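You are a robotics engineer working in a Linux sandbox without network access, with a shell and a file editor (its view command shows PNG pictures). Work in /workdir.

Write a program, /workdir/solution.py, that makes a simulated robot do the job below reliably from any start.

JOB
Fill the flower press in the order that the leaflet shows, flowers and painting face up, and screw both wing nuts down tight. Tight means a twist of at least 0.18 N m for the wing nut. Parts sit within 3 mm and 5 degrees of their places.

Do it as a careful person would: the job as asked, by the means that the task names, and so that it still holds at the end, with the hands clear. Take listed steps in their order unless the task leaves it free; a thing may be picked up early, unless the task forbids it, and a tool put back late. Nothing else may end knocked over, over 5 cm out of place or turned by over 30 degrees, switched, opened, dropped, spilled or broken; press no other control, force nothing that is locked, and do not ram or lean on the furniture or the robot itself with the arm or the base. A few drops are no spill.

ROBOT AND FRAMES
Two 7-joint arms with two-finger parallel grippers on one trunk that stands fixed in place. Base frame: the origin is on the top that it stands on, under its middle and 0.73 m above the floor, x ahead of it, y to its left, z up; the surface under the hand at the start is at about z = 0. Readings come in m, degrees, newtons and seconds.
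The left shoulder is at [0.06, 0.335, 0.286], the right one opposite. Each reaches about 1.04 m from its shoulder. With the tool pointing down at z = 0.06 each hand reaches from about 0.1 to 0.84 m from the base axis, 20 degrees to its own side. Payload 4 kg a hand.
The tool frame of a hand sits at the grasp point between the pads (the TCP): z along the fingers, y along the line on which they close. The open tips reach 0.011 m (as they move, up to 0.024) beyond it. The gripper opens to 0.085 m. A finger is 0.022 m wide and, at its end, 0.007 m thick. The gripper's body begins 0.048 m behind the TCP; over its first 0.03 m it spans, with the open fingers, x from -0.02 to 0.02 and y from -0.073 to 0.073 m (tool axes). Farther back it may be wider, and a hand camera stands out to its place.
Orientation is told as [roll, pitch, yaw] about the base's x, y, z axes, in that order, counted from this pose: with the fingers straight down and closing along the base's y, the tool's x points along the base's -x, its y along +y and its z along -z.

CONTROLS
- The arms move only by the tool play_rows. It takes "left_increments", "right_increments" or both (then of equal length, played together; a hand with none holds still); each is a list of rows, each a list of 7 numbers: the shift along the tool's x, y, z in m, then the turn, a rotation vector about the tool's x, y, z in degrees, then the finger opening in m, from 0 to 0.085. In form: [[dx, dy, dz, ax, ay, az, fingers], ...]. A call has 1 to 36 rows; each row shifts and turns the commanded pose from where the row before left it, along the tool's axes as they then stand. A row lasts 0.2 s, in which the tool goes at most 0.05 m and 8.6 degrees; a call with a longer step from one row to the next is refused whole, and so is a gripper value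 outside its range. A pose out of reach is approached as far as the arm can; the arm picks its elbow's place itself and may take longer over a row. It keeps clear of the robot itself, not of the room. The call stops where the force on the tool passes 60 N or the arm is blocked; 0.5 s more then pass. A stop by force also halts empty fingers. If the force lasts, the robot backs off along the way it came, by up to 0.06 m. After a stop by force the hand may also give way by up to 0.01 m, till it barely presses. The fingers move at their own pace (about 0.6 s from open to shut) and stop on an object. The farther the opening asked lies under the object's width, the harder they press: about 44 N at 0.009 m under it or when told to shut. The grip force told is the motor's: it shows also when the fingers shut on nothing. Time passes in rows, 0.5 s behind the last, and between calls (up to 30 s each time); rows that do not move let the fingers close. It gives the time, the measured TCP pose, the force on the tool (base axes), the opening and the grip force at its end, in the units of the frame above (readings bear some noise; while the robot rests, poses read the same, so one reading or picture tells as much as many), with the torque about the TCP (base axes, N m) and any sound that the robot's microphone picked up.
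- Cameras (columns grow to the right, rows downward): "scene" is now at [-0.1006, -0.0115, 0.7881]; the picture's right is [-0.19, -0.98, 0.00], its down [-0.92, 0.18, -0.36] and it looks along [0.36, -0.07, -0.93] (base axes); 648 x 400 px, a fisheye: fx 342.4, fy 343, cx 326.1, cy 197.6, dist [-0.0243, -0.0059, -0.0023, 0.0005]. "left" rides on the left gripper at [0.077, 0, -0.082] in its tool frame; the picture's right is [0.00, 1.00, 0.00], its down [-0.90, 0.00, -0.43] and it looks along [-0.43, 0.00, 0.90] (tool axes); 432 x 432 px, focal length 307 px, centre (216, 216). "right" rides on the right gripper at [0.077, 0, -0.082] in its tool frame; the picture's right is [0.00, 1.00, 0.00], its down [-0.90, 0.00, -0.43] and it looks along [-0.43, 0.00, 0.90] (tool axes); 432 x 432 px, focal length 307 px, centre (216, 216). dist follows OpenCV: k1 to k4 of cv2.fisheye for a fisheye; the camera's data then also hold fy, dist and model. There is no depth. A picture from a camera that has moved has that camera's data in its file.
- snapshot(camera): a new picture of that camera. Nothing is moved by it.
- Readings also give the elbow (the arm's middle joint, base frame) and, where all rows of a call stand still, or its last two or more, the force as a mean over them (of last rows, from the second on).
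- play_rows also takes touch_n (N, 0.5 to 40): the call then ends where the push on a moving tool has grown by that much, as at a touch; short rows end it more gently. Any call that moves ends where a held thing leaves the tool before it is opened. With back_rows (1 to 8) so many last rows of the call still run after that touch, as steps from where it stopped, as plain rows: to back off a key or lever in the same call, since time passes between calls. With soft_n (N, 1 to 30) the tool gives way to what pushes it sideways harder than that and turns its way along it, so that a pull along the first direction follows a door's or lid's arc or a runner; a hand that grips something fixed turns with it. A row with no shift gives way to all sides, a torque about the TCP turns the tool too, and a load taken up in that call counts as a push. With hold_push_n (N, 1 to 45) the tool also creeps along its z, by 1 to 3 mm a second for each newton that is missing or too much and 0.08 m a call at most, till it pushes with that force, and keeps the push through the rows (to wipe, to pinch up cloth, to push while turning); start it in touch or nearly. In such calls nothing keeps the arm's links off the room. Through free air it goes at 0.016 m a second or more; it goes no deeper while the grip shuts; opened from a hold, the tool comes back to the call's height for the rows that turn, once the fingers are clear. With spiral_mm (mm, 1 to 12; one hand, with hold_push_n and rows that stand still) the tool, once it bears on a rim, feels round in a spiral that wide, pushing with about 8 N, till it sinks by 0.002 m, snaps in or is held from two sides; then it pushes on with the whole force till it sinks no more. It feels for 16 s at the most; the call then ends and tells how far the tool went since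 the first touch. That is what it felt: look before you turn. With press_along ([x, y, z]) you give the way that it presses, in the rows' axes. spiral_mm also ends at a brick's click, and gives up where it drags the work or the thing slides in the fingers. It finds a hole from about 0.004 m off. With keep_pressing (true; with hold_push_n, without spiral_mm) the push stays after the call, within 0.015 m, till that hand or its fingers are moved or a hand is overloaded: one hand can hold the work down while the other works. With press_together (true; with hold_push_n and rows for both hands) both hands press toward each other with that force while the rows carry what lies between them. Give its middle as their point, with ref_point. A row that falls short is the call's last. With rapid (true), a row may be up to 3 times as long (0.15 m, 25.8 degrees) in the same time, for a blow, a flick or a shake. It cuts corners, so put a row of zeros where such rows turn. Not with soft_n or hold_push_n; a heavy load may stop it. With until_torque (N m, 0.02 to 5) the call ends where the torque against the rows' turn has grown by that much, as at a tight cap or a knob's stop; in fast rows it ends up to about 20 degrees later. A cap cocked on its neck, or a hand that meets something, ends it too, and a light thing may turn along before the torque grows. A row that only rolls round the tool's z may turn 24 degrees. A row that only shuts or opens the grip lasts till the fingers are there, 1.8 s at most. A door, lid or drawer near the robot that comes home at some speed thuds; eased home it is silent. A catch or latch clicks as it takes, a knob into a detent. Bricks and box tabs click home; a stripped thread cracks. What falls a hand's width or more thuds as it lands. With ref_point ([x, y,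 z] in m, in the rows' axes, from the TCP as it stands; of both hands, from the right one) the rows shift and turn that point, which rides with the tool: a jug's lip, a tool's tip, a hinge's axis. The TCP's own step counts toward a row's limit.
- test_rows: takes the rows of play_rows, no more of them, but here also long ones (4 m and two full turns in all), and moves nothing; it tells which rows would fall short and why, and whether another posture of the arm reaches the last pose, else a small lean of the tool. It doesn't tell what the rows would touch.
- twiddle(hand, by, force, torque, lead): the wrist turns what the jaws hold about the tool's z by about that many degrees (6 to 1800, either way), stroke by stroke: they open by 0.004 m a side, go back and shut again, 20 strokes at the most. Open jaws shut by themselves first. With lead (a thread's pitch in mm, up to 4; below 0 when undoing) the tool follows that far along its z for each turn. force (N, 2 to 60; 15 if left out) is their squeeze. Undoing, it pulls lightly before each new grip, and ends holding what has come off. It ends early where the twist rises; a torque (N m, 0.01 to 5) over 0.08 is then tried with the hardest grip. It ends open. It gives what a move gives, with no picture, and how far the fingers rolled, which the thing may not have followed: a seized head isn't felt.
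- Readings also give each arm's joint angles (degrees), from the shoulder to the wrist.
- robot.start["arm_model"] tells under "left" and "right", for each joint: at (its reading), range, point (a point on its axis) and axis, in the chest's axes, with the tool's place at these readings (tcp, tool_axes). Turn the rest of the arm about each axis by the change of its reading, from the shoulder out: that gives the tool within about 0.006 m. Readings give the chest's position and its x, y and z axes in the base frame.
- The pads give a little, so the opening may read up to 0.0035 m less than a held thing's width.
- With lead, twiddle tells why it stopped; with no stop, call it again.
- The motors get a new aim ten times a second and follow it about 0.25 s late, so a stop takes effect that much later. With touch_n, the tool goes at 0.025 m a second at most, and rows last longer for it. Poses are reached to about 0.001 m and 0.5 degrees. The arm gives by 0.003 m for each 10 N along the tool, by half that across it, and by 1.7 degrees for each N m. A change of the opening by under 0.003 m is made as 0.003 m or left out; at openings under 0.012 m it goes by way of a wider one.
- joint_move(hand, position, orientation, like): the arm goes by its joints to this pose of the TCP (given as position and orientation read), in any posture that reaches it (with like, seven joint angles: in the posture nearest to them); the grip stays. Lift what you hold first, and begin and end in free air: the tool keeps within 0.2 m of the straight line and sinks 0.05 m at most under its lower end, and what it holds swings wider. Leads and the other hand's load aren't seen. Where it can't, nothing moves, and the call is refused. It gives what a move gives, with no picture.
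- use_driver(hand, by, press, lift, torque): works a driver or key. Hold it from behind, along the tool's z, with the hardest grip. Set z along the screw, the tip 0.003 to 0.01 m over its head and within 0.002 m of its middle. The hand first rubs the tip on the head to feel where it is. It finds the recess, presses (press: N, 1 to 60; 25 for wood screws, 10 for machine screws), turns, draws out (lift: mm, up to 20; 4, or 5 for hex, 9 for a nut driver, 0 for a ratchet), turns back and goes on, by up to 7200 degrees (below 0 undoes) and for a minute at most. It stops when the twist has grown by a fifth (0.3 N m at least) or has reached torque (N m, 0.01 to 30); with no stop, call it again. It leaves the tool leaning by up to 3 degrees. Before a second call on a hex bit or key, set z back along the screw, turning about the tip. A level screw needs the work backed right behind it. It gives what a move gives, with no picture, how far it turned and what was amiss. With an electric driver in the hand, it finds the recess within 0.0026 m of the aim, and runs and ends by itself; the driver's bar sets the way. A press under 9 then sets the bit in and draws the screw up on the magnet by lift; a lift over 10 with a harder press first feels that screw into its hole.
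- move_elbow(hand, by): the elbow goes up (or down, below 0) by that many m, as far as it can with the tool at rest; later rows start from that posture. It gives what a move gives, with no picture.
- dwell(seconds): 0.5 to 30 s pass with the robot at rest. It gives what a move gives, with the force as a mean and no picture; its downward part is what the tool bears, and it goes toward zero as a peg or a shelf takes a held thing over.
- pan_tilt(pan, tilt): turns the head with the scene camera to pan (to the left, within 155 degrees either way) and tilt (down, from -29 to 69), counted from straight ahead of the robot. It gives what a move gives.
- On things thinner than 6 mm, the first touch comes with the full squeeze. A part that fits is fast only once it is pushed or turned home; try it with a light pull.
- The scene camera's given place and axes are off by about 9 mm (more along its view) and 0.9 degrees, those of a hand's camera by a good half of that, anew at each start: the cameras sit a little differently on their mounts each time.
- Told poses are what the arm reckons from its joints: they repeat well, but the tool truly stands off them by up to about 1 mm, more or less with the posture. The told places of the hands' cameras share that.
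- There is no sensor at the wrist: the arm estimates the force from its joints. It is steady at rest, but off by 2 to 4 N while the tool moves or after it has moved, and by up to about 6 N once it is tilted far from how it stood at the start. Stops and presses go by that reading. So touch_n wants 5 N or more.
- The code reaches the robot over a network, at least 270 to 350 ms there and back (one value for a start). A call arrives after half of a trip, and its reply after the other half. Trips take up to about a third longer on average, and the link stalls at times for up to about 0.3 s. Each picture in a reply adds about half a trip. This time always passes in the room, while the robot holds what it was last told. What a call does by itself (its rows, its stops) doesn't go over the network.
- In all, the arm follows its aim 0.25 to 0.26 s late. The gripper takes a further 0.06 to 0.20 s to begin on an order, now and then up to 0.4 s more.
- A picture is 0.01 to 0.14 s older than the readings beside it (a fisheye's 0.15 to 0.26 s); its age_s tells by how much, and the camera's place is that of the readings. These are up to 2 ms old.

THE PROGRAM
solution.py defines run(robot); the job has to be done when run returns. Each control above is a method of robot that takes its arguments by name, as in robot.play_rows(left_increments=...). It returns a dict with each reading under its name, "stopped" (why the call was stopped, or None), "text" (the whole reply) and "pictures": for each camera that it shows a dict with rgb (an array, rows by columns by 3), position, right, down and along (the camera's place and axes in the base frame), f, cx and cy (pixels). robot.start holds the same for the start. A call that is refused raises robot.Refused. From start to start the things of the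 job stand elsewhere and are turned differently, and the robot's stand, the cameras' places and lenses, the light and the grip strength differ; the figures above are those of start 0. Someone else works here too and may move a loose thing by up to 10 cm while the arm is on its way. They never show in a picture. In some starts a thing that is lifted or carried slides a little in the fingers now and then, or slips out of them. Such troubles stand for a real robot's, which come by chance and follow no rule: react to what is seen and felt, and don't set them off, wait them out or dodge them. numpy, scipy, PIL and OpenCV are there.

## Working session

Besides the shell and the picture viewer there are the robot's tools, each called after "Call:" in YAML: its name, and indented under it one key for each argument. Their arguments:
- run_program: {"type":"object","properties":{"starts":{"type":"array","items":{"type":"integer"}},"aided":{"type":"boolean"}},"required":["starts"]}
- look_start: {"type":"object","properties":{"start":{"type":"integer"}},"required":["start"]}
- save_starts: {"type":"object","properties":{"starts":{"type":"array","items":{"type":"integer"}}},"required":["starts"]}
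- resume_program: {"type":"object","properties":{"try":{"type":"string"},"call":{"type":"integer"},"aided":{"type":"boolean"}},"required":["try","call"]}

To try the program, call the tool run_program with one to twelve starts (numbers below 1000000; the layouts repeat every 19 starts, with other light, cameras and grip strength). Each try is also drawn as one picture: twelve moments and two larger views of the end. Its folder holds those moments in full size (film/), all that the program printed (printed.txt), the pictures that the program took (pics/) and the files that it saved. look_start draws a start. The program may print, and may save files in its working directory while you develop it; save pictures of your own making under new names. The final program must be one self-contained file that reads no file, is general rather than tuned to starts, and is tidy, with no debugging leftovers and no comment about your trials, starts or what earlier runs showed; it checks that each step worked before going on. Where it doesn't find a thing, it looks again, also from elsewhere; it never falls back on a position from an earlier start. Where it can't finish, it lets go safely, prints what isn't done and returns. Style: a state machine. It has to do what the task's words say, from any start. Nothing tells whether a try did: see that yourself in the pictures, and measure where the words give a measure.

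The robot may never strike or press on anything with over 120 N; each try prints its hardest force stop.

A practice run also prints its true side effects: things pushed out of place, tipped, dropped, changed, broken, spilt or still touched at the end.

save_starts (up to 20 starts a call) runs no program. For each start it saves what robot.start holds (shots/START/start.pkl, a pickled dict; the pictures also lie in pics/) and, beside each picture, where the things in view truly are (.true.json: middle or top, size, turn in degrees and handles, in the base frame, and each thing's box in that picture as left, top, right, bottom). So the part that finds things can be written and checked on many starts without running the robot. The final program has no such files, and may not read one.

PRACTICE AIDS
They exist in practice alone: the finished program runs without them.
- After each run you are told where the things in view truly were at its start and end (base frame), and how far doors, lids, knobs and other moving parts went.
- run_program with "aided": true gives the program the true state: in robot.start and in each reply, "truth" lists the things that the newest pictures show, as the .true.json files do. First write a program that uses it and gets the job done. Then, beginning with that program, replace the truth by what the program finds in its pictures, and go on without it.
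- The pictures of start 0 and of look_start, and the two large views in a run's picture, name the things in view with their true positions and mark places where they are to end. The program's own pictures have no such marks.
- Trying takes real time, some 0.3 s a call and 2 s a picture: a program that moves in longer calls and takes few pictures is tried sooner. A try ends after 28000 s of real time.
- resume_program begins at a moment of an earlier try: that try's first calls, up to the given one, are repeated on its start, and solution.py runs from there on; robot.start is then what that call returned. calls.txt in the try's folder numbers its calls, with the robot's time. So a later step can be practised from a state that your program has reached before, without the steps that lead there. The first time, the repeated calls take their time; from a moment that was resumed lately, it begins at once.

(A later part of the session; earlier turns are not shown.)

```bash
cd /workdir; cat src/a_head.py src/d_arm.py
```

```text
"""Fill the flower press in the leaflet's order and screw both wing nuts tight.

Parts are found by colour and size, then measured by fitting their outlines to the
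hand cameras' pictures. Poses are 4x4 matrices in the base frame; lengths are in m.
A flat part's frame lies in the middle of its top face, x along it, z up.
"""
import copy
import itertools
from contextlib import suppress
from dataclasses import dataclass

import cv2
import numpy as np
from scipy.optimize import least_squares, linear_sum_assignment
from scipy.spatial.transform import Rotation


# ---------------------------------------------------------------- the kit

@dataclass(frozen=True)
class Kind:
    name: str
    size: tuple             # length, width, height of the face
    tint: tuple             # log(red/green), log(blue/green), each less the table's
    mark: tuple = ()        # x and y span of a patch that has more paint than its opposite
    rounding: float = 0.0   # of its edges; a rounded board is measured by its silhouette
    feet: float = 0.0       # how far the silhouette ends above the table
    bore: float = 0.0042    # the radius of its holes


WOOD, STEEL = (0.50, -0.30), (0.27, 0.04)
BLOTTER = (0.150, 0.050, 0.003)
BLOOM = ((0.022, 0.040), (-0.012, 0.012))
DAISY = Kind("daisy blotter", BLOTTER, (0.04, 0.25), BLOOM)
FERN = Kind("fern blotter", BLOTTER, (0.50, 0.13), ((-0.032, -0.018), (0.008, 0.015)))
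PANSY = Kind("pansy blotter", BLOTTER, (0.31, -0.38), BLOOM)
POPPY = Kind("poppy blotter", BLOTTER, (0.06, -0.18), BLOOM)
PAD = Kind("corrugated pad", (0.150, 0.050, 0.004), WOOD)
TOP = Kind("top board", (0.164, 0.056, 0.011), WOOD, ((-0.035, 0.035), (-0.0215, -0.0185)))
BASE = Kind("press base", (0.1644, 0.0565, 0.016), WOOD, rounding=0.001, feet=0.0035)
BLOCK = Kind("peg block", (0.1044, 0.0403, 0.011), WOOD, rounding=0.001)
WASHER = Kind("washer", (0.023, 0.023, 0.002), STEEL, bore=0.0035)
NUT = Kind("wing nut", (0.0138, 0.033, 0.008), STEEL, bore=0.00375)     # its hub, and its wings along y
BLOTTERS = (DAISY, FERN, PANSY, POPPY)
SHEETS = (*BLOTTERS, PAD)
RINGS = (WASHER, NUT)

REST_HEIGHT = 0.016         # the sheets lie this high on their drying rests
HOLE_X = 0.062
BOLT_RADIUS, BOLT_CHAMFER, BOLT_LENGTH = 0.003, 0.00085, 0.051
THREAD_PITCH = 0.001
NUT_SEAT = 0.0555           # the height of a nut's hub over the base when the thread takes it
PEG_X, PEG_HEIGHT = 0.030, 0.021
BOLTS = (-HOLE_X, HOLE_X)
WING_CREST = ((0.008, 0.0055), (0.0095, 0.0085), (0.011, 0.0097), (0.0125, 0.01), (0.014, 0.0093))


# ---------------------------------------------------------------- poses

UP = np.array([0.0, 0.0, 1.0])


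def pose(rotation=np.eye(3), position=(0, 0, 0)):
    matrix = np.eye(4)
    matrix[:3, :3], matrix[:3, 3] = rotation, position
    return matrix


def shift(x=0.0, y=0.0, z=0.0):
    return pose(position=(x, y, z))


def turn(yaw=0.0, pitch=0.0, roll=0.0):
    return pose(Rotation.from_euler("xyz", [roll, pitch, yaw], degrees=True).as_matrix())


def nudged(frame, step):
    """The frame after a small shift and rotation vector (radians) in its own axes."""
    return frame @ pose(cv2.Rodrigues(np.array(step[3:6], float))[0], step[:3])


def step_between(start, end):
    relative = inverse(start) @ end
    return np.r_[relative[:3, 3], Rotation.from_matrix(relative[:3, :3]).as_rotvec()]


def inverse(frame):
    return pose(frame[:3, :3].T, -frame[:3, :3].T @ frame[:3, 3])


def apply(frame, points):
    return np.asarray(points, float) @ frame[:3, :3].T + frame[:3, 3]


def unit(vectors):
    return vectors / (np.linalg.norm(vectors, axis=-1, keepdims=True) + 1e-12)


def heading(frame):
    return np.degrees(np.arctan2(frame[1, 0], frame[0, 0]))


def slope(frame):
    return np.degrees(np.arccos(min(1.0, abs(frame[2, 2]))))


def levelled(frame):
    return shift(*frame[:3, 3]) @ turn(heading(frame))


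def raised(frame, by):
    return shift(z=by) @ frame


def upright_at(place, frame):
    """The level frame that is turned like this one and stands at that x, y."""
    return shift(*place[:2], frame[2, 3]) @ turn(heading(frame))


def at_height(frame, height):
    return raised(frame, height - frame[2, 3])


def same_way(frame, other):
    """The frame, turned half round if its x then points more like the other's."""
    return frame if frame[:3, 0] @ other[:3, 0] > 0 else frame @ turn(180)


def apart(first, second):
    """Level distance between two frames."""
    return np.linalg.norm(first[:2, 3] - second[:2, 3])


def grid(xs, ys, z=0.0):
    x, y = np.meshgrid(xs, ys)
    return np.dstack([x, y, np.full_like(x, z, dtype=float)])


@dataclass
class Box:
    frame: np.ndarray
    low: tuple
    high: tuple

    def corners(self):
        return apply(self.frame, list(itertools.product(*zip(self.low, self.high))))

    def covers(self, place):
        """Whether this x, y lies within the box, seen from above."""
        local = apply(inverse(self.frame), [*place[:2], self.frame[2, 3]])[:2]
        return bool(np.all((local > self.low[:2]) & (local < self.high[:2])))

    def distance(self, points):
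        local = apply(inverse(self.frame), points)
        return np.linalg.norm(local - np.clip(local, self.low, self.high), axis=-1).min()

    def hides(self, points, eye):
        to_box = inverse(self.frame)
        start = apply(to_box, points)
        way = apply(to_box, eye) - start + 1e-12
        first, second = (self.low - start) / way, (self.high - start) / way
        enter, leave = np.minimum(first, second).max(-1), np.maximum(first, second).min(-1)
        return (enter < leave) & (leave > 0) & (enter < 1)


def slab(frame, size, margin=0.0):
    """The box that a flat part fills, with a margin round its sides."""
    x, y = size[0] / 2 + margin, size[1] / 2 + margin
    return Box(frame, (-x, -y, -size[2]), (x, y, 0.0))


# ---------------------------------------------------------------- the gripper

TOOL_DOWN = pose(np.diag([-1.0, 1.0, -1.0]))
CAMERA_IN_TOOL = pose(Rotation.from_euler("ZXY", [90, -25.48, 0], degrees=True).as_matrix(),
                      (0.077, 0.0, -0.0815))
FINGER_HALF_WIDTH = 0.011
WIDE_OPEN = 0.085


def tip_reach(opening):
    """How far the fingertips stand beyond the TCP."""
    return np.interp(opening, [0.0, 0.015, 0.03, 0.04, 0.05, 0.06, 0.072, 0.085],
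                     [0.0239, 0.0242, 0.0235, 0.0225, 0.0211, 0.0188, 0.0155, 0.0109])


def finger_boxes(tool, opening):
    """Generous boxes round the pads, the finger links and the gripper's body."""
    tip, inner = tip_reach(opening), opening / 2
    boxes = [Box(tool, (-0.022, -0.075, -0.09), (0.022, 0.075, -0.046))]
    for side in (tool, tool @ turn(180)):
        boxes += [Box(side, (-0.0125, inner - 0.0008, -0.05), (0.0125, inner + 0.010, tip + 0.001)),
                  Box(side, (-0.015, inner, -0.05), (0.015, inner + 0.019, tip - 0.014)),
                  Box(side, (-0.021, inner - 0.003, -0.06), (0.021, inner + 0.04, tip - 0.038))]
    return boxes


def hand_boxes(tool, opening):
    """The fingers, the gripper's body, the camera and the wrist."""
    return finger_boxes(tool, opening) + [Box(tool, (0.0, -0.025, -0.115), (0.1, 0.025, -0.068)),
                                          Box(tool, (-0.045, -0.045, -0.3), (0.045, 0.045, -0.085))]

# ---------------------------------------------------------------- the arms

SHOULDER = np.array([0.06, 0.335, 0.286])
MAST = np.array([-0.1, 0.0])
UPPER_ARM, WRIST_TO_TCP = 0.42, 0.3095
NEAREST, FARTHEST = 0.257, 0.712    # of the wrist from the shoulder
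LEAST_TWIST, MOST_TWIST = -32, 380
HAND_CORNERS = ((0.085, -0.03, -0.09), (0.085, 0.03, -0.09), (0, -0.045, -0.09), (0, 0.045, -0.09), (-0.04, 0, -0.09))
COLUMN_ROOM = 0.071                 # that those need from the axis of the column under a shoulder
USUAL_POSTURE = np.array([-45, 15, 0, 98, 0, 67, 140])
MOST_ROWS = 36
TOUCH = 6.0                         # N


class Trouble(Exception):
    """A step didn't work out; the state machine decides how to go on."""


class Lost(Trouble):
    """The part in work is neither in the fingers nor, it seems, in its place."""


class PressMoved(Trouble):
    def __init__(self):
        super().__init__("the press isn't where it was")


def nearest_turn(angle, other):
    """The angle, give or take full turns, that is nearest to the other."""
    return other + (angle - other + 180) % 360 - 180


def column_room(points):
    """How near these points come to the column under either shoulder."""
    points = np.atleast_2d(points)
    return np.hypot(points[:, 0] - SHOULDER[0], np.abs(points[:, 1]) - SHOULDER[1]).min()


def tool_at(x, y, z, yaw, pitch=0.0, roll=0.0):
    return shift(x, y, z) @ turn(yaw, pitch, roll) @ TOOL_DOWN


class Arm:
    """One arm with its gripper and camera. It keeps track of the commanded pose, aim."""

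    def __init__(self, robot, name):
        self.robot, self.name, self.side = robot, name, 1 if name == "left" else -1
        self.shoulder = SHOULDER * [1, self.side, 1]
        self.reply = robot.start
        self.aim = self.measured()
        self.opening = WIDE_OPEN
        self.holding = False
        self.mount = np.zeros(7)
        self.table = None
        self.view = None
        self.parked = False
        self.parking = self.twisted(0.33, 0.62 * self.side, 0.26, 40)

    def reading(self, name):
        return self.reply[f"{self.name}_{name}"]

    def measured(self):
        return tool_at(*self.reading("position"), *self.reading("orientation")[::-1])

    def look(self):
        """Takes a picture at rest. Its camera data tell the tool's pose best, so aim follows them."""
        picture = self.robot.snapshot(camera=self.name)["pictures"][self.name]
        self.view = View(picture, self.mount, self.reading("grip_width"), self.table)
        self.aim = self.view.tool
        return self.view

    # -- reach

    def wrist(self, tool):
        return tool[:3, 3] - WRIST_TO_TCP * tool[:3, 2] - self.shoulder

    def bearing(self, tool):
        x, y, _ = self.wrist(tool)
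        return np.degrees(np.arctan2(y, x))

    def twist(self, tool):
        """The tool's yaw against the arm's bearing, within the span of the last joint."""
        return (self.side * (heading(tool @ TOOL_DOWN) - self.bearing(tool)) + 48) % 360 - 48

    def twisted(self, x, y, z, twist, pitch=0.0):
        """The tool pose at this place that has about this twist."""
        bearing = self.bearing(tool_at(x, y, z, 0))
        return tool_at(x, y, z, bearing + self.side * twist, pitch)

    def strain(self, tool, twist=None):
        """0 for an easy pose, more towards the joints' limits or a shoulder's column, infinite beyond."""
        stretch = np.linalg.norm(self.wrist(tool))
        twist, most_twist = (self.twist(tool), 296) if twist is None else (twist, MOST_TWIST)
        room = column_room(apply(tool, HAND_CORNERS))
        if not (NEAREST < stretch < FARTHEST and LEAST_TWIST < twist < most_twist and room > COLUMN_ROOM
                and np.linalg.norm(self.wrist(tool) - UPPER_ARM * UP) > 0.35):
            return np.inf
        return (max(0, NEAREST + 0.025 - stretch, stretch - FARTHEST + 0.06) / 0.025
                + max(0, 10 - twist, twist - most_twist + 21) / 25 + max(0, COLUMN_ROOM + 0.015 - room) / 0.012)

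    def coordinates(self, tool, twist):
        roll, pitch, _ = Rotation.from_matrix((tool @ TOOL_DOWN)[:3, :3]).as_euler("xyz", degrees=True)
        return np.r_[tool[:3, 3], self.bearing(tool) + self.side * twist, pitch, roll]

    def kept_clear(self, tool):
        """The pose, shifted till the elbow needn't fold too far and the hand keeps off the columns."""
        wrist = self.wrist(tool)
        room = max(0, (NEAREST - 0.002) ** 2 - wrist[2] ** 2, 0.365 ** 2 - (wrist[2] - UPPER_ARM) ** 2)
        tool = shift(*unit(wrist[:2]) * max(0, np.sqrt(room) - np.linalg.norm(wrist[:2]))) @ tool
        away = unit(tool[:2, 3] - SHOULDER[:2] * [1, np.sign(tool[1, 3])])
        return shift(*away * max(0, COLUMN_ROOM + 0.008 - column_room(apply(tool, HAND_CORNERS)))) @ tool

    def path(self, goals, pace, start=None):
        """Tool poses through the goals, one for each row, pace m apart at most."""
        poses = [self.aim if start is None else start]
        twist = self.twist(poses[0])
        if start is None:
            twist = nearest_turn(twist, 180 - self.reading("joint angles")[6])
        for goal in goals:
            first, near = self.coordinates(poses[-1], twist), nearest_turn(self.twist(goal), twist)
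            twist = near if abs(near - twist) < 50 and LEAST_TWIST - 8 < near < MOST_TWIST else self.twist(goal)
            last = self.coordinates(goal, twist)
            change = last - first
            count = int(max(np.linalg.norm(change[:3]) / pace, np.abs(change[3:]).sum() / 8.2)) + 1
            way = [self.kept_clear(tool_at(*(first + change * i / count))) for i in range(1, count)]
            for tool in (*way, goal):
                before, step = poses[-1], step_between(poses[-1], tool)
                parts = int(np.linalg.norm(step[:3]) / (1.3 * pace)) + 1
                poses += [nudged(before, step * i / parts) for i in range(1, parts)] + [tool]
        return poses

    def rows(self, poses):
        steps = [step_between(start, end) for start, end in zip(poses, poses[1:])]
        return [[*step[:3].tolist(), *np.degrees(step[3:]).tolist(), self.opening] for step in steps]

    def reaches(self, goals):
        """Asks the robot whether the arm gets through these poses from where it is."""
        for _ in range(2):
            poses = self.path(goals, 0.03)
            poses = poses[:-1:len(poses) // (MOST_ROWS - 1) + 1] + poses[-1:]
            text = self.robot.test_rows(**{f"{self.name}_increments": self.rows(poses)})["text"]
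            if "robot's body" not in text or not self.raise_elbow():
                break
        return "fall short" not in text

    # -- moving

    def play(self, poses, **options):
        """Plays the rows through these poses. Gives why the arm stopped early, or None."""
        self.parked = False
        for first in range(0, len(poses) - 1, MOST_ROWS):
            part = poses[first:first + MOST_ROWS + 1]
            self.reply = self.robot.play_rows(**{f"{self.name}_increments": self.rows(part)}, **options)
            self.aim, stopped = part[-1], self.reply["stopped"]
            if stopped or not self.is_at(self.aim):
                self.aim = self.measured()
            if self.holding and not self.grips():
                self.holding = False
                raise Lost("the part has slipped out of the fingers")
            if stopped:
                return stopped
        return None

    def is_at(self, tool):
        off = step_between(tool, self.measured())
        return np.linalg.norm(off[:3]) < 0.0025 and np.linalg.norm(off[3:]) < np.radians(1.3)

    def go(self, *goals, pace=0.035):
        """Moves through free air and comes to rest at the last goal."""
        for ahead in (goals, goals[-1:], goals[-1:]):
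            stopped = self.play(self.path(ahead, pace) + [goals[-1]] * 2)
            if stopped:
                raise Trouble(stopped)
            if self.is_at(goals[-1]):
                return
            if "robot's body" in self.reply["text"]:
                self.raise_elbow()
        raise Trouble(f"the {self.name} arm doesn't reach its goal")

    def travel(self, goal, height):
        """Rises to this height, crosses over and sinks to the goal."""
        way = [at_height(self.aim, height)] if self.aim[2, 3] < height - 0.005 else []
        if goal[2, 3] < height - 0.005:
            way.append(at_height(goal, height))
        self.go(*way, goal)

    def rise(self, height):
        """Goes up into free air, as far as it can."""
        above = at_height(self.aim, max(self.aim[2, 3], height))
        self.play(self.path([self.kept_clear(above)], 0.035))

    def hop(self, goal):
        """Makes a correction too small for the arm to follow, by way of a little lift."""
        self.play([self.aim, raised(goal, 0.005), raised(goal, 0.005), goal, goal, goal])

    def feel(self, goal, pace=0.005):
        """Moves slowly towards the goal; tells whether something was touched on the way."""
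        return self.play(self.path([goal], pace) + [goal], touch_n=TOUCH) is not None

    def roll(self, angle, push):
        """Turns clockwise while it pushes down with this force; gives the torque against the turn."""
        count = int(np.ceil(abs(angle) / 20))
        rows = [[0, 0, 0, 0, 0, angle / count, self.opening] for _ in range(count)]
        rows += [[0, 0, 0, 0, 0, 0, self.opening]] * (2 if count else 4)
        self.reply = self.robot.play_rows(**{f"{self.name}_increments": rows}, hold_push_n=push)
        self.aim = self.measured()
        if self.reply["stopped"]:
            raise Trouble(self.reply["stopped"])
        return self.reading("moment")[2]

    def raise_elbow(self):
        """Raises an elbow that has swung aside, as it does when the hand rolls; tells whether it had."""
        swung = abs(self.reading("joint angles")[2]) > 20
        if swung:
            self.reply = self.robot.move_elbow(hand=self.name, by=0.1)
        return swung

    def set_fingers(self, opening):
        self.holding = self.holding and opening <= self.opening
        self.opening = float(np.clip(opening, 0, WIDE_OPEN))
        self.play([self.aim] * 3)

    def grips(self):
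        return (self.reading("finger_force") > 4
                and self.reading("grip_width") > self.opening + 0.0007)

    def park(self):
        """Takes the hand out of the way and the arm back to its usual posture."""
        if self.parked:
            return
        self.rise(0.15)
        self.play(self.path([self.parking], 0.035))
        if (apart(self.aim, self.parking) > 0.02
                or np.abs(self.reading("joint angles") - USUAL_POSTURE).max() > 60):
            with suppress(self.robot.Refused):
                self.reply = self.robot.joint_move(hand=self.name, position=self.parking[:3, 3].tolist(),
                                                   orientation=[0, 0, heading(self.parking @ TOOL_DOWN)],
                                                   like=USUAL_POSTURE.tolist())
                self.aim = self.measured()
        if apart(self.aim, self.parking) > 0.1:
            raise Trouble(f"the {self.name} arm can't get out of the way")
        self.parked = True
```

```bash
cd /workdir; cat src/e_plan.py; sed -n 1,260p src/f_job.py
```

```text
# ---------------------------------------------------------------- planning

CARRY_HEIGHT = 0.105        # of a carried part's underside
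WING_OPENING, OVER_WINGS = 0.034, 0.013
TURNING_ROOM = 0.16         # that a hand needs between a nut and a shoulder's column
STOP_HEIGHT = 0.038         # of the fingertips that keep the press from turning
PITCHES = (-24, -16, -8, 0, 8, 16, 22, 28)
LEANS = ((-20, 0), (-32, 0), (-20, -25), (-20, 25), (0, -35), (0, 35), (35, 0), (50, 0))    # pitch, roll
HAND_SWEEP = ((0.026, 0.0), (0.034, 0.02), (0.04, 0.04), (0.056, 0.06), (0.07, 0.078), (0.103, 0.092),
              (0.103, 0.12), (0.103, 0.15), (0.065, 0.19), (0.065, 0.24), (0.065, 0.3))     # radius, height


@dataclass
class Grip:
    arm: Arm
    hold: np.ndarray        # the tool's pose in the part's frame
    target: np.ndarray      # the part's place, in the frame of the press
    cost: float

    @property
    def bolt(self):
        return self.target[0, 3]


@dataclass
class Turning:
    arm: Arm
    end: float              # the tool's yaw at the end of each stroke
    span: float             # how far it can roll back from there
    stroke: float = 0.0     # how far the wings stand from there
    way_out: list = None    # the other hand's way back from its stand as a stop; empty if it found none
    tight: bool = False


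def over_nut(nut, yaw, clearance):
    """The upright tool pose with the shut fingertips this far above a nut's hub."""
    return tool_at(*nut[:2, 3], nut[2, 3] + clearance + tip_reach(0), yaw)


def sweeps(arm, nut, obstacles):
    """The ways for this arm to turn a nut, each with its cost and tool poses from a stroke's middle to both ends."""
    bearing = arm.bearing(over_nut(nut, 0, 0))
    for span, middle in itertools.product((195, 165, 135), range(75, 315, 10)):
        backs = span * np.array([0.5, 0.25, 0, 0.25, 0.5, 0.75, 1])
        end = bearing + arm.side * middle - span / 2
        tools = [over_nut(nut, end + back, 0.002) for back in backs]
        cost = max(arm.strain(tool, middle + arm.side * (back - span / 2)) + crowding(tool, WING_OPENING, obstacles)
                   for tool, back in zip(tools, backs))
        if np.isfinite(cost):
            yield cost + abs(middle - 150) / 100 + (195 - span) / 15, Turning(arm, end, span), tools


def swept_by_hand(nut):
    """Points round the room that a hand takes up while it turns this nut."""
    return np.vstack([circle_edge(nut[:3, 3] + height * UP, radius, FACE_EDGE, "").point
                      for radius, height in HAND_SWEEP])


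def stop_poses(arm, board, bolt, obstacles):
    """Leaning poses at which the shut fingers stand where the press would swing, with their costs."""
    far_end = board @ turn(0 if bolt > 0 else 180) @ shift(-0.07)
    press = apply(far_end, [[x, TOP.size[1] / 2, z] for x in np.arange(-0.012, 0.1, 0.004)
                            for z in np.arange(-0.018, 0.001, 0.002)])
    for yaw, lean in itertools.product(range(0, 360, 20), LEANS):
        tools = (tool_at(*apply(far_end, [0, aside, 0])[:2], STOP_HEIGHT, yaw, *lean) @ shift(z=-tip_reach(0))
                 for aside in np.arange(0.036, 0.056, 0.002))
        tool = next((tool for tool in tools if min(box.distance(press) for box in finger_boxes(tool, 0))), None)
        if tool is not None and np.isfinite(arm.strain(tool)):
            room = clearance(tool, 0, obstacles)
            if room > 0.008 and hand_boxes(tool, 0)[-2].corners()[:, 2].min() > STOP_HEIGHT:
                yield arm.strain(tool) + 0.02 / room + 2 * tool[:2, 2] @ [0, arm.side], tool


def holds_on(kind, part):
    """Tool poses, in the part's frame, for taking the part across its width, with what each costs.

    The fingers reach as far down as there is room, so that the part stays in them if it slides.
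    """
    width, thickness = kind.size[1:]
    fallen = has_fallen(kind, part)
    room = 0.0 if fallen else {TOP: -0.001, NUT: 0.002}.get(kind, 0.0085)
    pitches = (0,) if fallen and kind is WASHER else PITCHES[3:] if kind in RINGS else PITCHES
    for along, yaw, pitch in itertools.product((0, -0.025, 0.025) if fallen and kind not in RINGS else (0,),
                                               range(0, 360, 30 if kind is WASHER else 180), pitches):
        corner = FINGER_HALF_WIDTH * np.sin(np.radians(abs(pitch)))
        aside = min(0.0004 * pitch, 0.006) if kind is WASHER else 0.0      # it sits near the pads' lower corners
        tips = turn(yaw) @ tool_at(along - aside, 0, corner - thickness - room, 0, pitch)
        yield (abs(pitch - (0 if fallen else 6)) / (30 if pitch > 0 and not fallen else 18) + 20 * abs(along),
               tips @ shift(z=-tip_reach(width)))


def tips_below(kind, hold):
    """How far the fingertips stand out below a part that is held like this."""
    corners = [[x, side * kind.size[1] / 2, tip_reach(kind.size[1])]
               for x in (-FINGER_HALF_WIDTH, FINGER_HALF_WIDTH) for side in (-1, 1)]
    return max(0.0, -kind.size[2] - apply(hold, corners)[:, 2].min())


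def side_looks(grip, kind, placed, press, model):
    """Tool poses, one to either side of the press, at which the camera sees past the held part."""
    arm, looks = grip.arm, []
    along = levelled(placed @ grip.hold @ TOOL_DOWN)[:3, :3]

    def merit(part):
        view = arm.view.moved_to(part @ grip.hold, kind.size[1])
        outline = model(apply(inverse(press), view.eye))
        seen = view.sees(apply(press, outline.point), [slab(part, kind.size, 0.003)], border=12)
        bolts = [seen[outline.label == label].mean() for label in ("bolt+", "bolt-") if label in outline.label]
        return min(bolts) + seen.mean() - 0.15 * arm.strain(view.tool) - 6 * part[2, 3]

    for side in (1, -1):
        parts = [at_height(shift(*along @ [back, side * aside, 0]) @ placed, height + kind.size[2])
                 for back in np.arange(-0.03, 0.08, 0.015) for aside in (0.07, 0.085, 0.1)
                 for height in (CARRY_HEIGHT, CARRY_HEIGHT + 0.025)]
        parts = [part for part in parts if np.isfinite(arm.strain(part @ grip.hold))]
        best = [part @ grip.hold for part in sorted(parts, key=merit, reverse=True)[:12:3]]
        looks += itertools.islice((tool for tool in best if arm.reaches([tool])), 1)
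    return sorted(looks, key=lambda look: apart(look, arm.aim))


def camera_over(tool, place):
    """The tool pose, shifted level till its camera stands over this x, y."""
    return shift(*(place[:2] - (tool @ CAMERA_IN_TOOL)[:2, 3])) @ tool


def over_part(arm, kind, part, hold):
    """The tool pose for a last look at a part before it is taken."""
    tool = part @ hold
    tool = at_height(tool, max(tool[2, 3] + (0.075 if kind in RINGS else 0.09), 0.115))
    return arm.kept_clear(camera_over(tool, part[:3, 3]) if kind in RINGS else tool)


def bolt_looks(arm, tool, tip):
    """Pairs of poses, turned like the tool, that show a bolt's tip from opposite sides, with their costs."""
    def cost(look):
        view = arm.view.moved_to(look, arm.opening)
        ring = Box(look, (-0.018, -0.017, -0.005), (0.018, 0.017, 0.03))
        return arm.strain(look) if view.sees(tip[None], [ring], border=25)[0] else np.inf

    for yaw, away in itertools.product(range(0, 180, 30), (0.055, 0.04)):
        aside = levelled(tool)[:3, :3] @ apply(turn(yaw), [0, away, 0])
        pair = [arm.kept_clear(camera_over(tool, tip + side * aside)) for side in (1, -1)]
        askew = np.linalg.norm(np.mean([(look @ CAMERA_IN_TOOL)[:2, 3] for look in pair], 0) - tip[:2])
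        yield (sum(map(cost, pair)) / 4 + 60 * askew - 20 * apart(*pair) + min(yaw, 180 - yaw) / 300,
               sorted(pair, key=lambda look: apart(look, arm.aim)))


def clearance(tool, opening, obstacles):
    return min(box.distance(obstacles) for box in hand_boxes(tool, opening))


def crowding(tool, opening, obstacles):
    """0 where the hand keeps well clear of these points, more the nearer it comes."""
    return 3 * max(0.0, 1 - clearance(tool, opening, obstacles) / 0.015)


def vantages(arm, place, distance):
    """Tool poses from which the camera looks down on this place, with what each costs."""
    for twist, pitch in itertools.product(range(0, 281, 20), (0, 12, 24)):
        tool = arm.twisted(*place[:2], 0, twist, pitch)
        camera = tool @ CAMERA_IN_TOOL
        eye = place - distance * camera[:3, :3] @ unit(np.array([0, -0.15, 1]))
        tool = shift(*(eye - camera[:3, 3])) @ tool
        turning = abs(arm.twist(tool) - arm.twist(arm.aim))
        yield arm.strain(tool) + turning / 300 + (24 - pitch) / 100, tool


# ---------------------------------------------------------------- the job

TRIES_PER_STEP, MOST_STATES = 7, 600
RUNNING_PUSH, HOLDING_PUSH = 10, 44     # N
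TIGHT = 0.32                # N m; well over what is asked, as the reading is rough
ROUND_ABOUT = ((0, 0), (0, 0.1), (0, -0.1), (-0.1, 0), (0.1, 0))


class Job:
    """A state machine. Each state is a method that gives the next state, or None at the end."""

    def __init__(self, robot):
        self.robot = robot
        self.arms = (Arm(robot, "left"), Arm(robot, "right"))
        self.leaflet = None
        self.places = {}        # kind: where parts of it were last seen
        self.press = None       # the base's frame; the pictures' heads point along its x
        self.layers = []        # what lies on the base
        self.bare = {WASHER: list(BOLTS), NUT: list(BOLTS)}     # the bolts that still lack one
        self.steps = []         # the parts still to be put on
        self.part = None        # the frame of the part in work, where it was found
        self.origin = None      # and where it lay at first
        self.lost_at = None     # where it may have fallen
        self.grip = None
        self.failed_takes = []  # tool poses from which it couldn't be taken
        self.on_bolt = None     # the frame of the nut that is being screwed down, in that of the press
        self.turning, self.idle_torques = None, [0.08]
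        self.trouble, self.troubles = None, 0

    def run(self):
        state = self.read_leaflet
        for _ in range(MOST_STATES):
            try:
                state = state()
            except Exception as trouble:
                print(f"{state.__name__}: {trouble}")
                self.trouble, self.troubles = trouble, self.troubles + 1
                state = self.recover
            if state is None or self.troubles >= TRIES_PER_STEP + 3:
                break
        if self.steps or not self.layers:
            print("Not done:", ", ".join(kind.name for kind in self.steps) or "the whole job")
        else:
            print("The press is filled and both wing nuts are tight.")

    @property
    def kind(self):
        return self.steps[0]

    @property
    def stack(self):
        return sum(kind.size[2] for kind in self.layers)

    # -- looking for things

    def blinds(self):
        return [Box(self.leaflet, (-0.01, -0.22, -0.2), (0.31, 0.22, 0.004))]

    def leaflet_points(self):
        points = grid(np.arange(0, 0.3, 0.015), np.arange(-0.21, 0.211, 0.015))
        return apply(self.leaflet, points).reshape(-1, 3)

    def obstacles(self):
        """Points on the leaflet and on the press."""
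        if self.press is None:
            return self.leaflet_points()
        bolts = [[x, 0, z] for x in BOLTS for z in np.linspace(0, BOLT_LENGTH, 11)]
        layers = [grid(np.linspace(-0.5, 0.5, 21) * TOP.size[0], np.linspace(-0.5, 0.5, 8) * TOP.size[1], z)
                  for z in np.arange(self.stack - 0.003, -0.012, -0.01)]
        return np.vstack([self.leaflet_points(), apply(self.press, np.vstack([bolts, np.reshape(layers, (-1, 3))]))])

    def other(self, arm):
        return self.arms[arm is self.arms[0]]

    def use(self, arm):
        """Makes room for this arm."""
        self.other(arm).park()
        return arm

    def overview(self, pan=0, tilt=54):
        for arm in self.arms:
            arm.park()
        self.robot.pan_tilt(pan=pan, tilt=tilt)
        return View(self.robot.snapshot(camera="scene")["pictures"]["scene"])

    def look_at(self, place, distance=0.26):
        """Has whichever free arm gets there more easily look at this point. Gives that arm, or None."""
        obstacles = self.obstacles()
        options = sorted(((cost + 0.5 * arm.parked + np.linalg.norm(place - arm.shoulder), arm, tool)
                          for arm in self.arms for cost, tool in vantages(arm, place, distance)
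                          if np.isfinite(cost) and not arm.holding), key=lambda option: option[0])
        for _, arm, tool in options:
            if not crowding(tool, WIDE_OPEN, obstacles) and self.use(arm).reaches([tool]):
                arm.opening = WIDE_OPEN
                arm.travel(tool, 0.12)
                arm.look()
                return arm
        return None

    def second_look(self, arm, place):
        """A view of the same point from a little way aside, or None."""
        for yaw, away in itertools.product((90, 270, 180, 0), (0.07, 0.04)):
            tool = shift(*levelled(arm.aim)[:3, :3] @ apply(turn(yaw), [away, 0, 0])) @ arm.aim
            if (np.isfinite(arm.strain(tool)) and not crowding(tool, arm.opening, self.obstacles())
                    and arm.view.moved_to(tool, arm.opening).sees(place[None], border=50)[0] and arm.reaches([tool])):
                arm.go(tool)
                return arm.look()
        return None

    def loose_part(self, arm, kind, place, floors):
        """The frame of the part of this kind that the arm's camera shows nearest to this place, or None."""
        view = arm.view
        frames = sorted((fit.frame for fit in spot_parts(view, kind, self.blinds(), floors)),
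                        key=lambda frame: np.linalg.norm(frame[:2, 3] - place[:2]))
        if not floors:
            self.remember(kind, frames, place)
        for frame in frames:
            if floors and (aside := self.second_look(arm, frame[:3, 3])):
                fit = triangulate([view, aside], kind, frame, self.blinds())
                frame = fit and fit.frame
            if frame is not None and kind.mark:
                frame = head_first(view, frame, kind)
            if frame is not None and not self.is_fixed(kind, frame):
                return frame
        return None

    def is_fixed(self, kind, frame):
        """Whether what was seen is just a picture on the leaflet, or on the press already."""
        if self.blinds()[0].distance(frame[None, :3, 3]) < 0.01:
            return True
        if kind in RINGS:
            return any(apart(frame, self.press @ shift(x)) < 0.006 for x in BOLTS if x not in self.bare[kind])
        return kind is not BASE and self.press is not None and self.lost_at is None and apart(frame, self.press) < 0.03

    def remember(self, kind, frames, looked_at):
        """Notes where parts of a kind were seen; those noted far from here stay."""
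        near = [*frames, shift(*looked_at)]
        self.places[kind] = frames + [old for old in self.places.get(kind, [])
                                      if all(apart(old, frame) > 0.05 for frame in near)]

    def search_places(self, kind):
        """Where to look, and on what floors: where it fell or was, where the head sees it, everywhere."""
        if self.lost_at is not None:
            yield from ((self.lost_at + [x, y, 0], ALL_FLOORS) for x, y in ROUND_ABOUT)
        yield from ((frame[:3, 3], None) for frame in list(self.places.get(kind, [])))
        landmark = BLOCK if kind in RINGS else kind
        yield from ((frame[:3, 3], None) for frame in likely_places(self.overview(), landmark, self.blinds()))
        for index, y in enumerate(np.linspace(0.68, -0.58, 8)):
            yield from ((np.array([x, y, 0.01]), ALL_FLOORS) for x in (0.12, 0.28, 0.44)[::(-1) ** index])

    def find(self, kind):
        """The frame of a loose part of this kind, measured by a hand's camera."""
        for place, floors in self.search_places(kind):
            arm = self.look_at(place)
            frame = arm and self.loose_part(arm, kind, place, floors)
            if frame is not None:
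                return frame
        raise Trouble(f"the {kind.name} isn't found")

    # -- getting ready

    def read_leaflet(self):
        for pan, tilt in ((0, 54), (0, 44), (15, 50), (-15, 50)):
            view = self.overview(pan, tilt)
            self.leaflet = find_leaflet(view)
            layers = None if self.leaflet is None else read_order(view, self.leaflet)
            if layers:
                self.steps = [*layers, WASHER, WASHER, NUT, NUT]
                self.places = {kind: likely_places(view, kind, self.blinds())
                               for kind in (*SHEETS, TOP, BASE, BLOCK)}
                self.places[WASHER], self.places[NUT] = self.places[BLOCK][:2], self.places[BLOCK][:2]
                return self.calibrate_cameras
        raise Trouble("the leaflet can't be read")

    def calibrate_cameras(self):
        """Each hand looks at the sheets on its side from all round, which shows how its camera sits."""
        for arm in self.arms:
            if arm.table is not None:
                continue
            sheets = [frame[:3, 3] for kind in SHEETS for frame in self.places[kind][:4 if kind is PAD else 1]]
            if not sheets:
                self.steps = []
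                raise Trouble("no sheets are seen")
            outer = max(sheets, key=lambda place: arm.side * place[1])
            own = [place for place in sheets if np.linalg.norm(place - outer) < (0.2, 0.3, 0.12)[self.troubles % 3]]
            away = np.mean(own, 0)[:2] - arm.shoulder[:2]
            middle = arm.shoulder[:2] + unit(away) * np.clip(np.linalg.norm(away), 0.23, 0.55)
            views = []
            for aside, height, twist, pitch in ((0.06, 0.18, 15, 0), (-0.06, 0.18, 85, 0), (0.06, 0.18, 155, 0),
                                                (-0.06, 0.18, 225, 0), (0.06, 0.15, 120, 0), (-0.06, 0.12, 15, 20)):
                tool = arm.twisted(middle[0], middle[1] + arm.side * aside, height, twist, pitch)
                self.use(arm).go(arm.kept_clear(tool))
                views.append(arm.look())
            result = calibrate(views, self.blinds())
            if result is None:
                raise Trouble(f"the {arm.name} camera's views don't agree")
            arm.mount, found = result
            arm.table = np.median([view.table for view in views], 0)
            for kind in {kind for kind, _ in found}:
                frames = [frame for other, frame in found if other is kind]
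                if kind.mark:
                    ways = [head_first(view, frames[0], kind) for view in views]
                    frames = [way for way in ways if way is not None][:1] or frames
                self.remember(kind, frames, frames[0][:3, 3])
        return self.find_press

    def find_press(self):
        """Finds the base, and settles which way the pictures' heads are to point on it."""
        self.places[TOP] = [self.find(TOP)]
        self.press = self.find(BASE)

        def effort(yaw):
            return sum(min([grip.cost for grip in self.grips(kind, self.places[kind][0], [turn(yaw)])] + [20])
                       for kind in (*BLOTTERS, TOP) if self.places[kind])
        self.press = self.press @ turn(min((0, 180), key=effort))
        return self.next_step

    # -- choosing a grip

    def grips(self, kind, part, targets):
        """The ways to take this part to one of these targets that the arms can reach, the best first."""
        obstacles, found = self.obstacles(), []
        for arm, (cost, hold) in itertools.product(self.arms, list(holds_on(kind, part))):
            cost += arm.strain(part @ hold) + 2 * sum(
                apart(failed, part @ hold) < 0.012 and abs(failed[:3, 1] @ (part @ hold)[:3, 1]) > 0.9
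                for failed in self.failed_takes)
            if np.isfinite(cost):
                above, opening = over_part(arm, kind, part, hold), kind.size[1] + 0.014
                cost += (min(arm.strain(above), 3) / 2 + crowding(above, WIDE_OPEN, obstacles)
                         + crowding(part @ hold, opening, obstacles) + apart(part, pose(position=arm.shoulder)))
            if np.isfinite(cost) and clearance(part @ hold, opening, obstacles):
                for target in targets:
                    placing = self.placed(kind, target) @ hold
                    found.append(Grip(arm, hold, target, cost + apart(part, placing)
                                      + arm.strain(placing) + arm.strain(raised(placing, 0.07))))
        return sorted((grip for grip in found if np.isfinite(grip.cost)), key=lambda grip: grip.cost)

    def placed(self, kind=None, target=None):
        """The frame that a part, by default the one in work, is to have on the press."""
        kind, target = kind or self.kind, self.grip.target if target is None else target
        under = self.stack + (WASHER.size[2] if kind is NUT else 0)
        return raised(levelled(self.press) @ target, under + kind.size[2])

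    def next_step(self):
        self.origin, self.lost_at, self.failed_takes, self.troubles = None, None, [], 0
        return self.find_part if self.steps else self.finish

    def find_part(self):
        self.part = self.find(self.kind)
        if self.lost_at is not None and self.kind in RINGS and apart(self.part, self.placed()) < 0.004:
            return self.note_placed if self.kind is WASHER else self.note_seated
        if self.origin is None:
            self.origin = self.part
        return self.plan

    def targets(self):
        """Sets of places on the press that would do for the part in work, in the order of choice."""
        if self.kind in RINGS:
```

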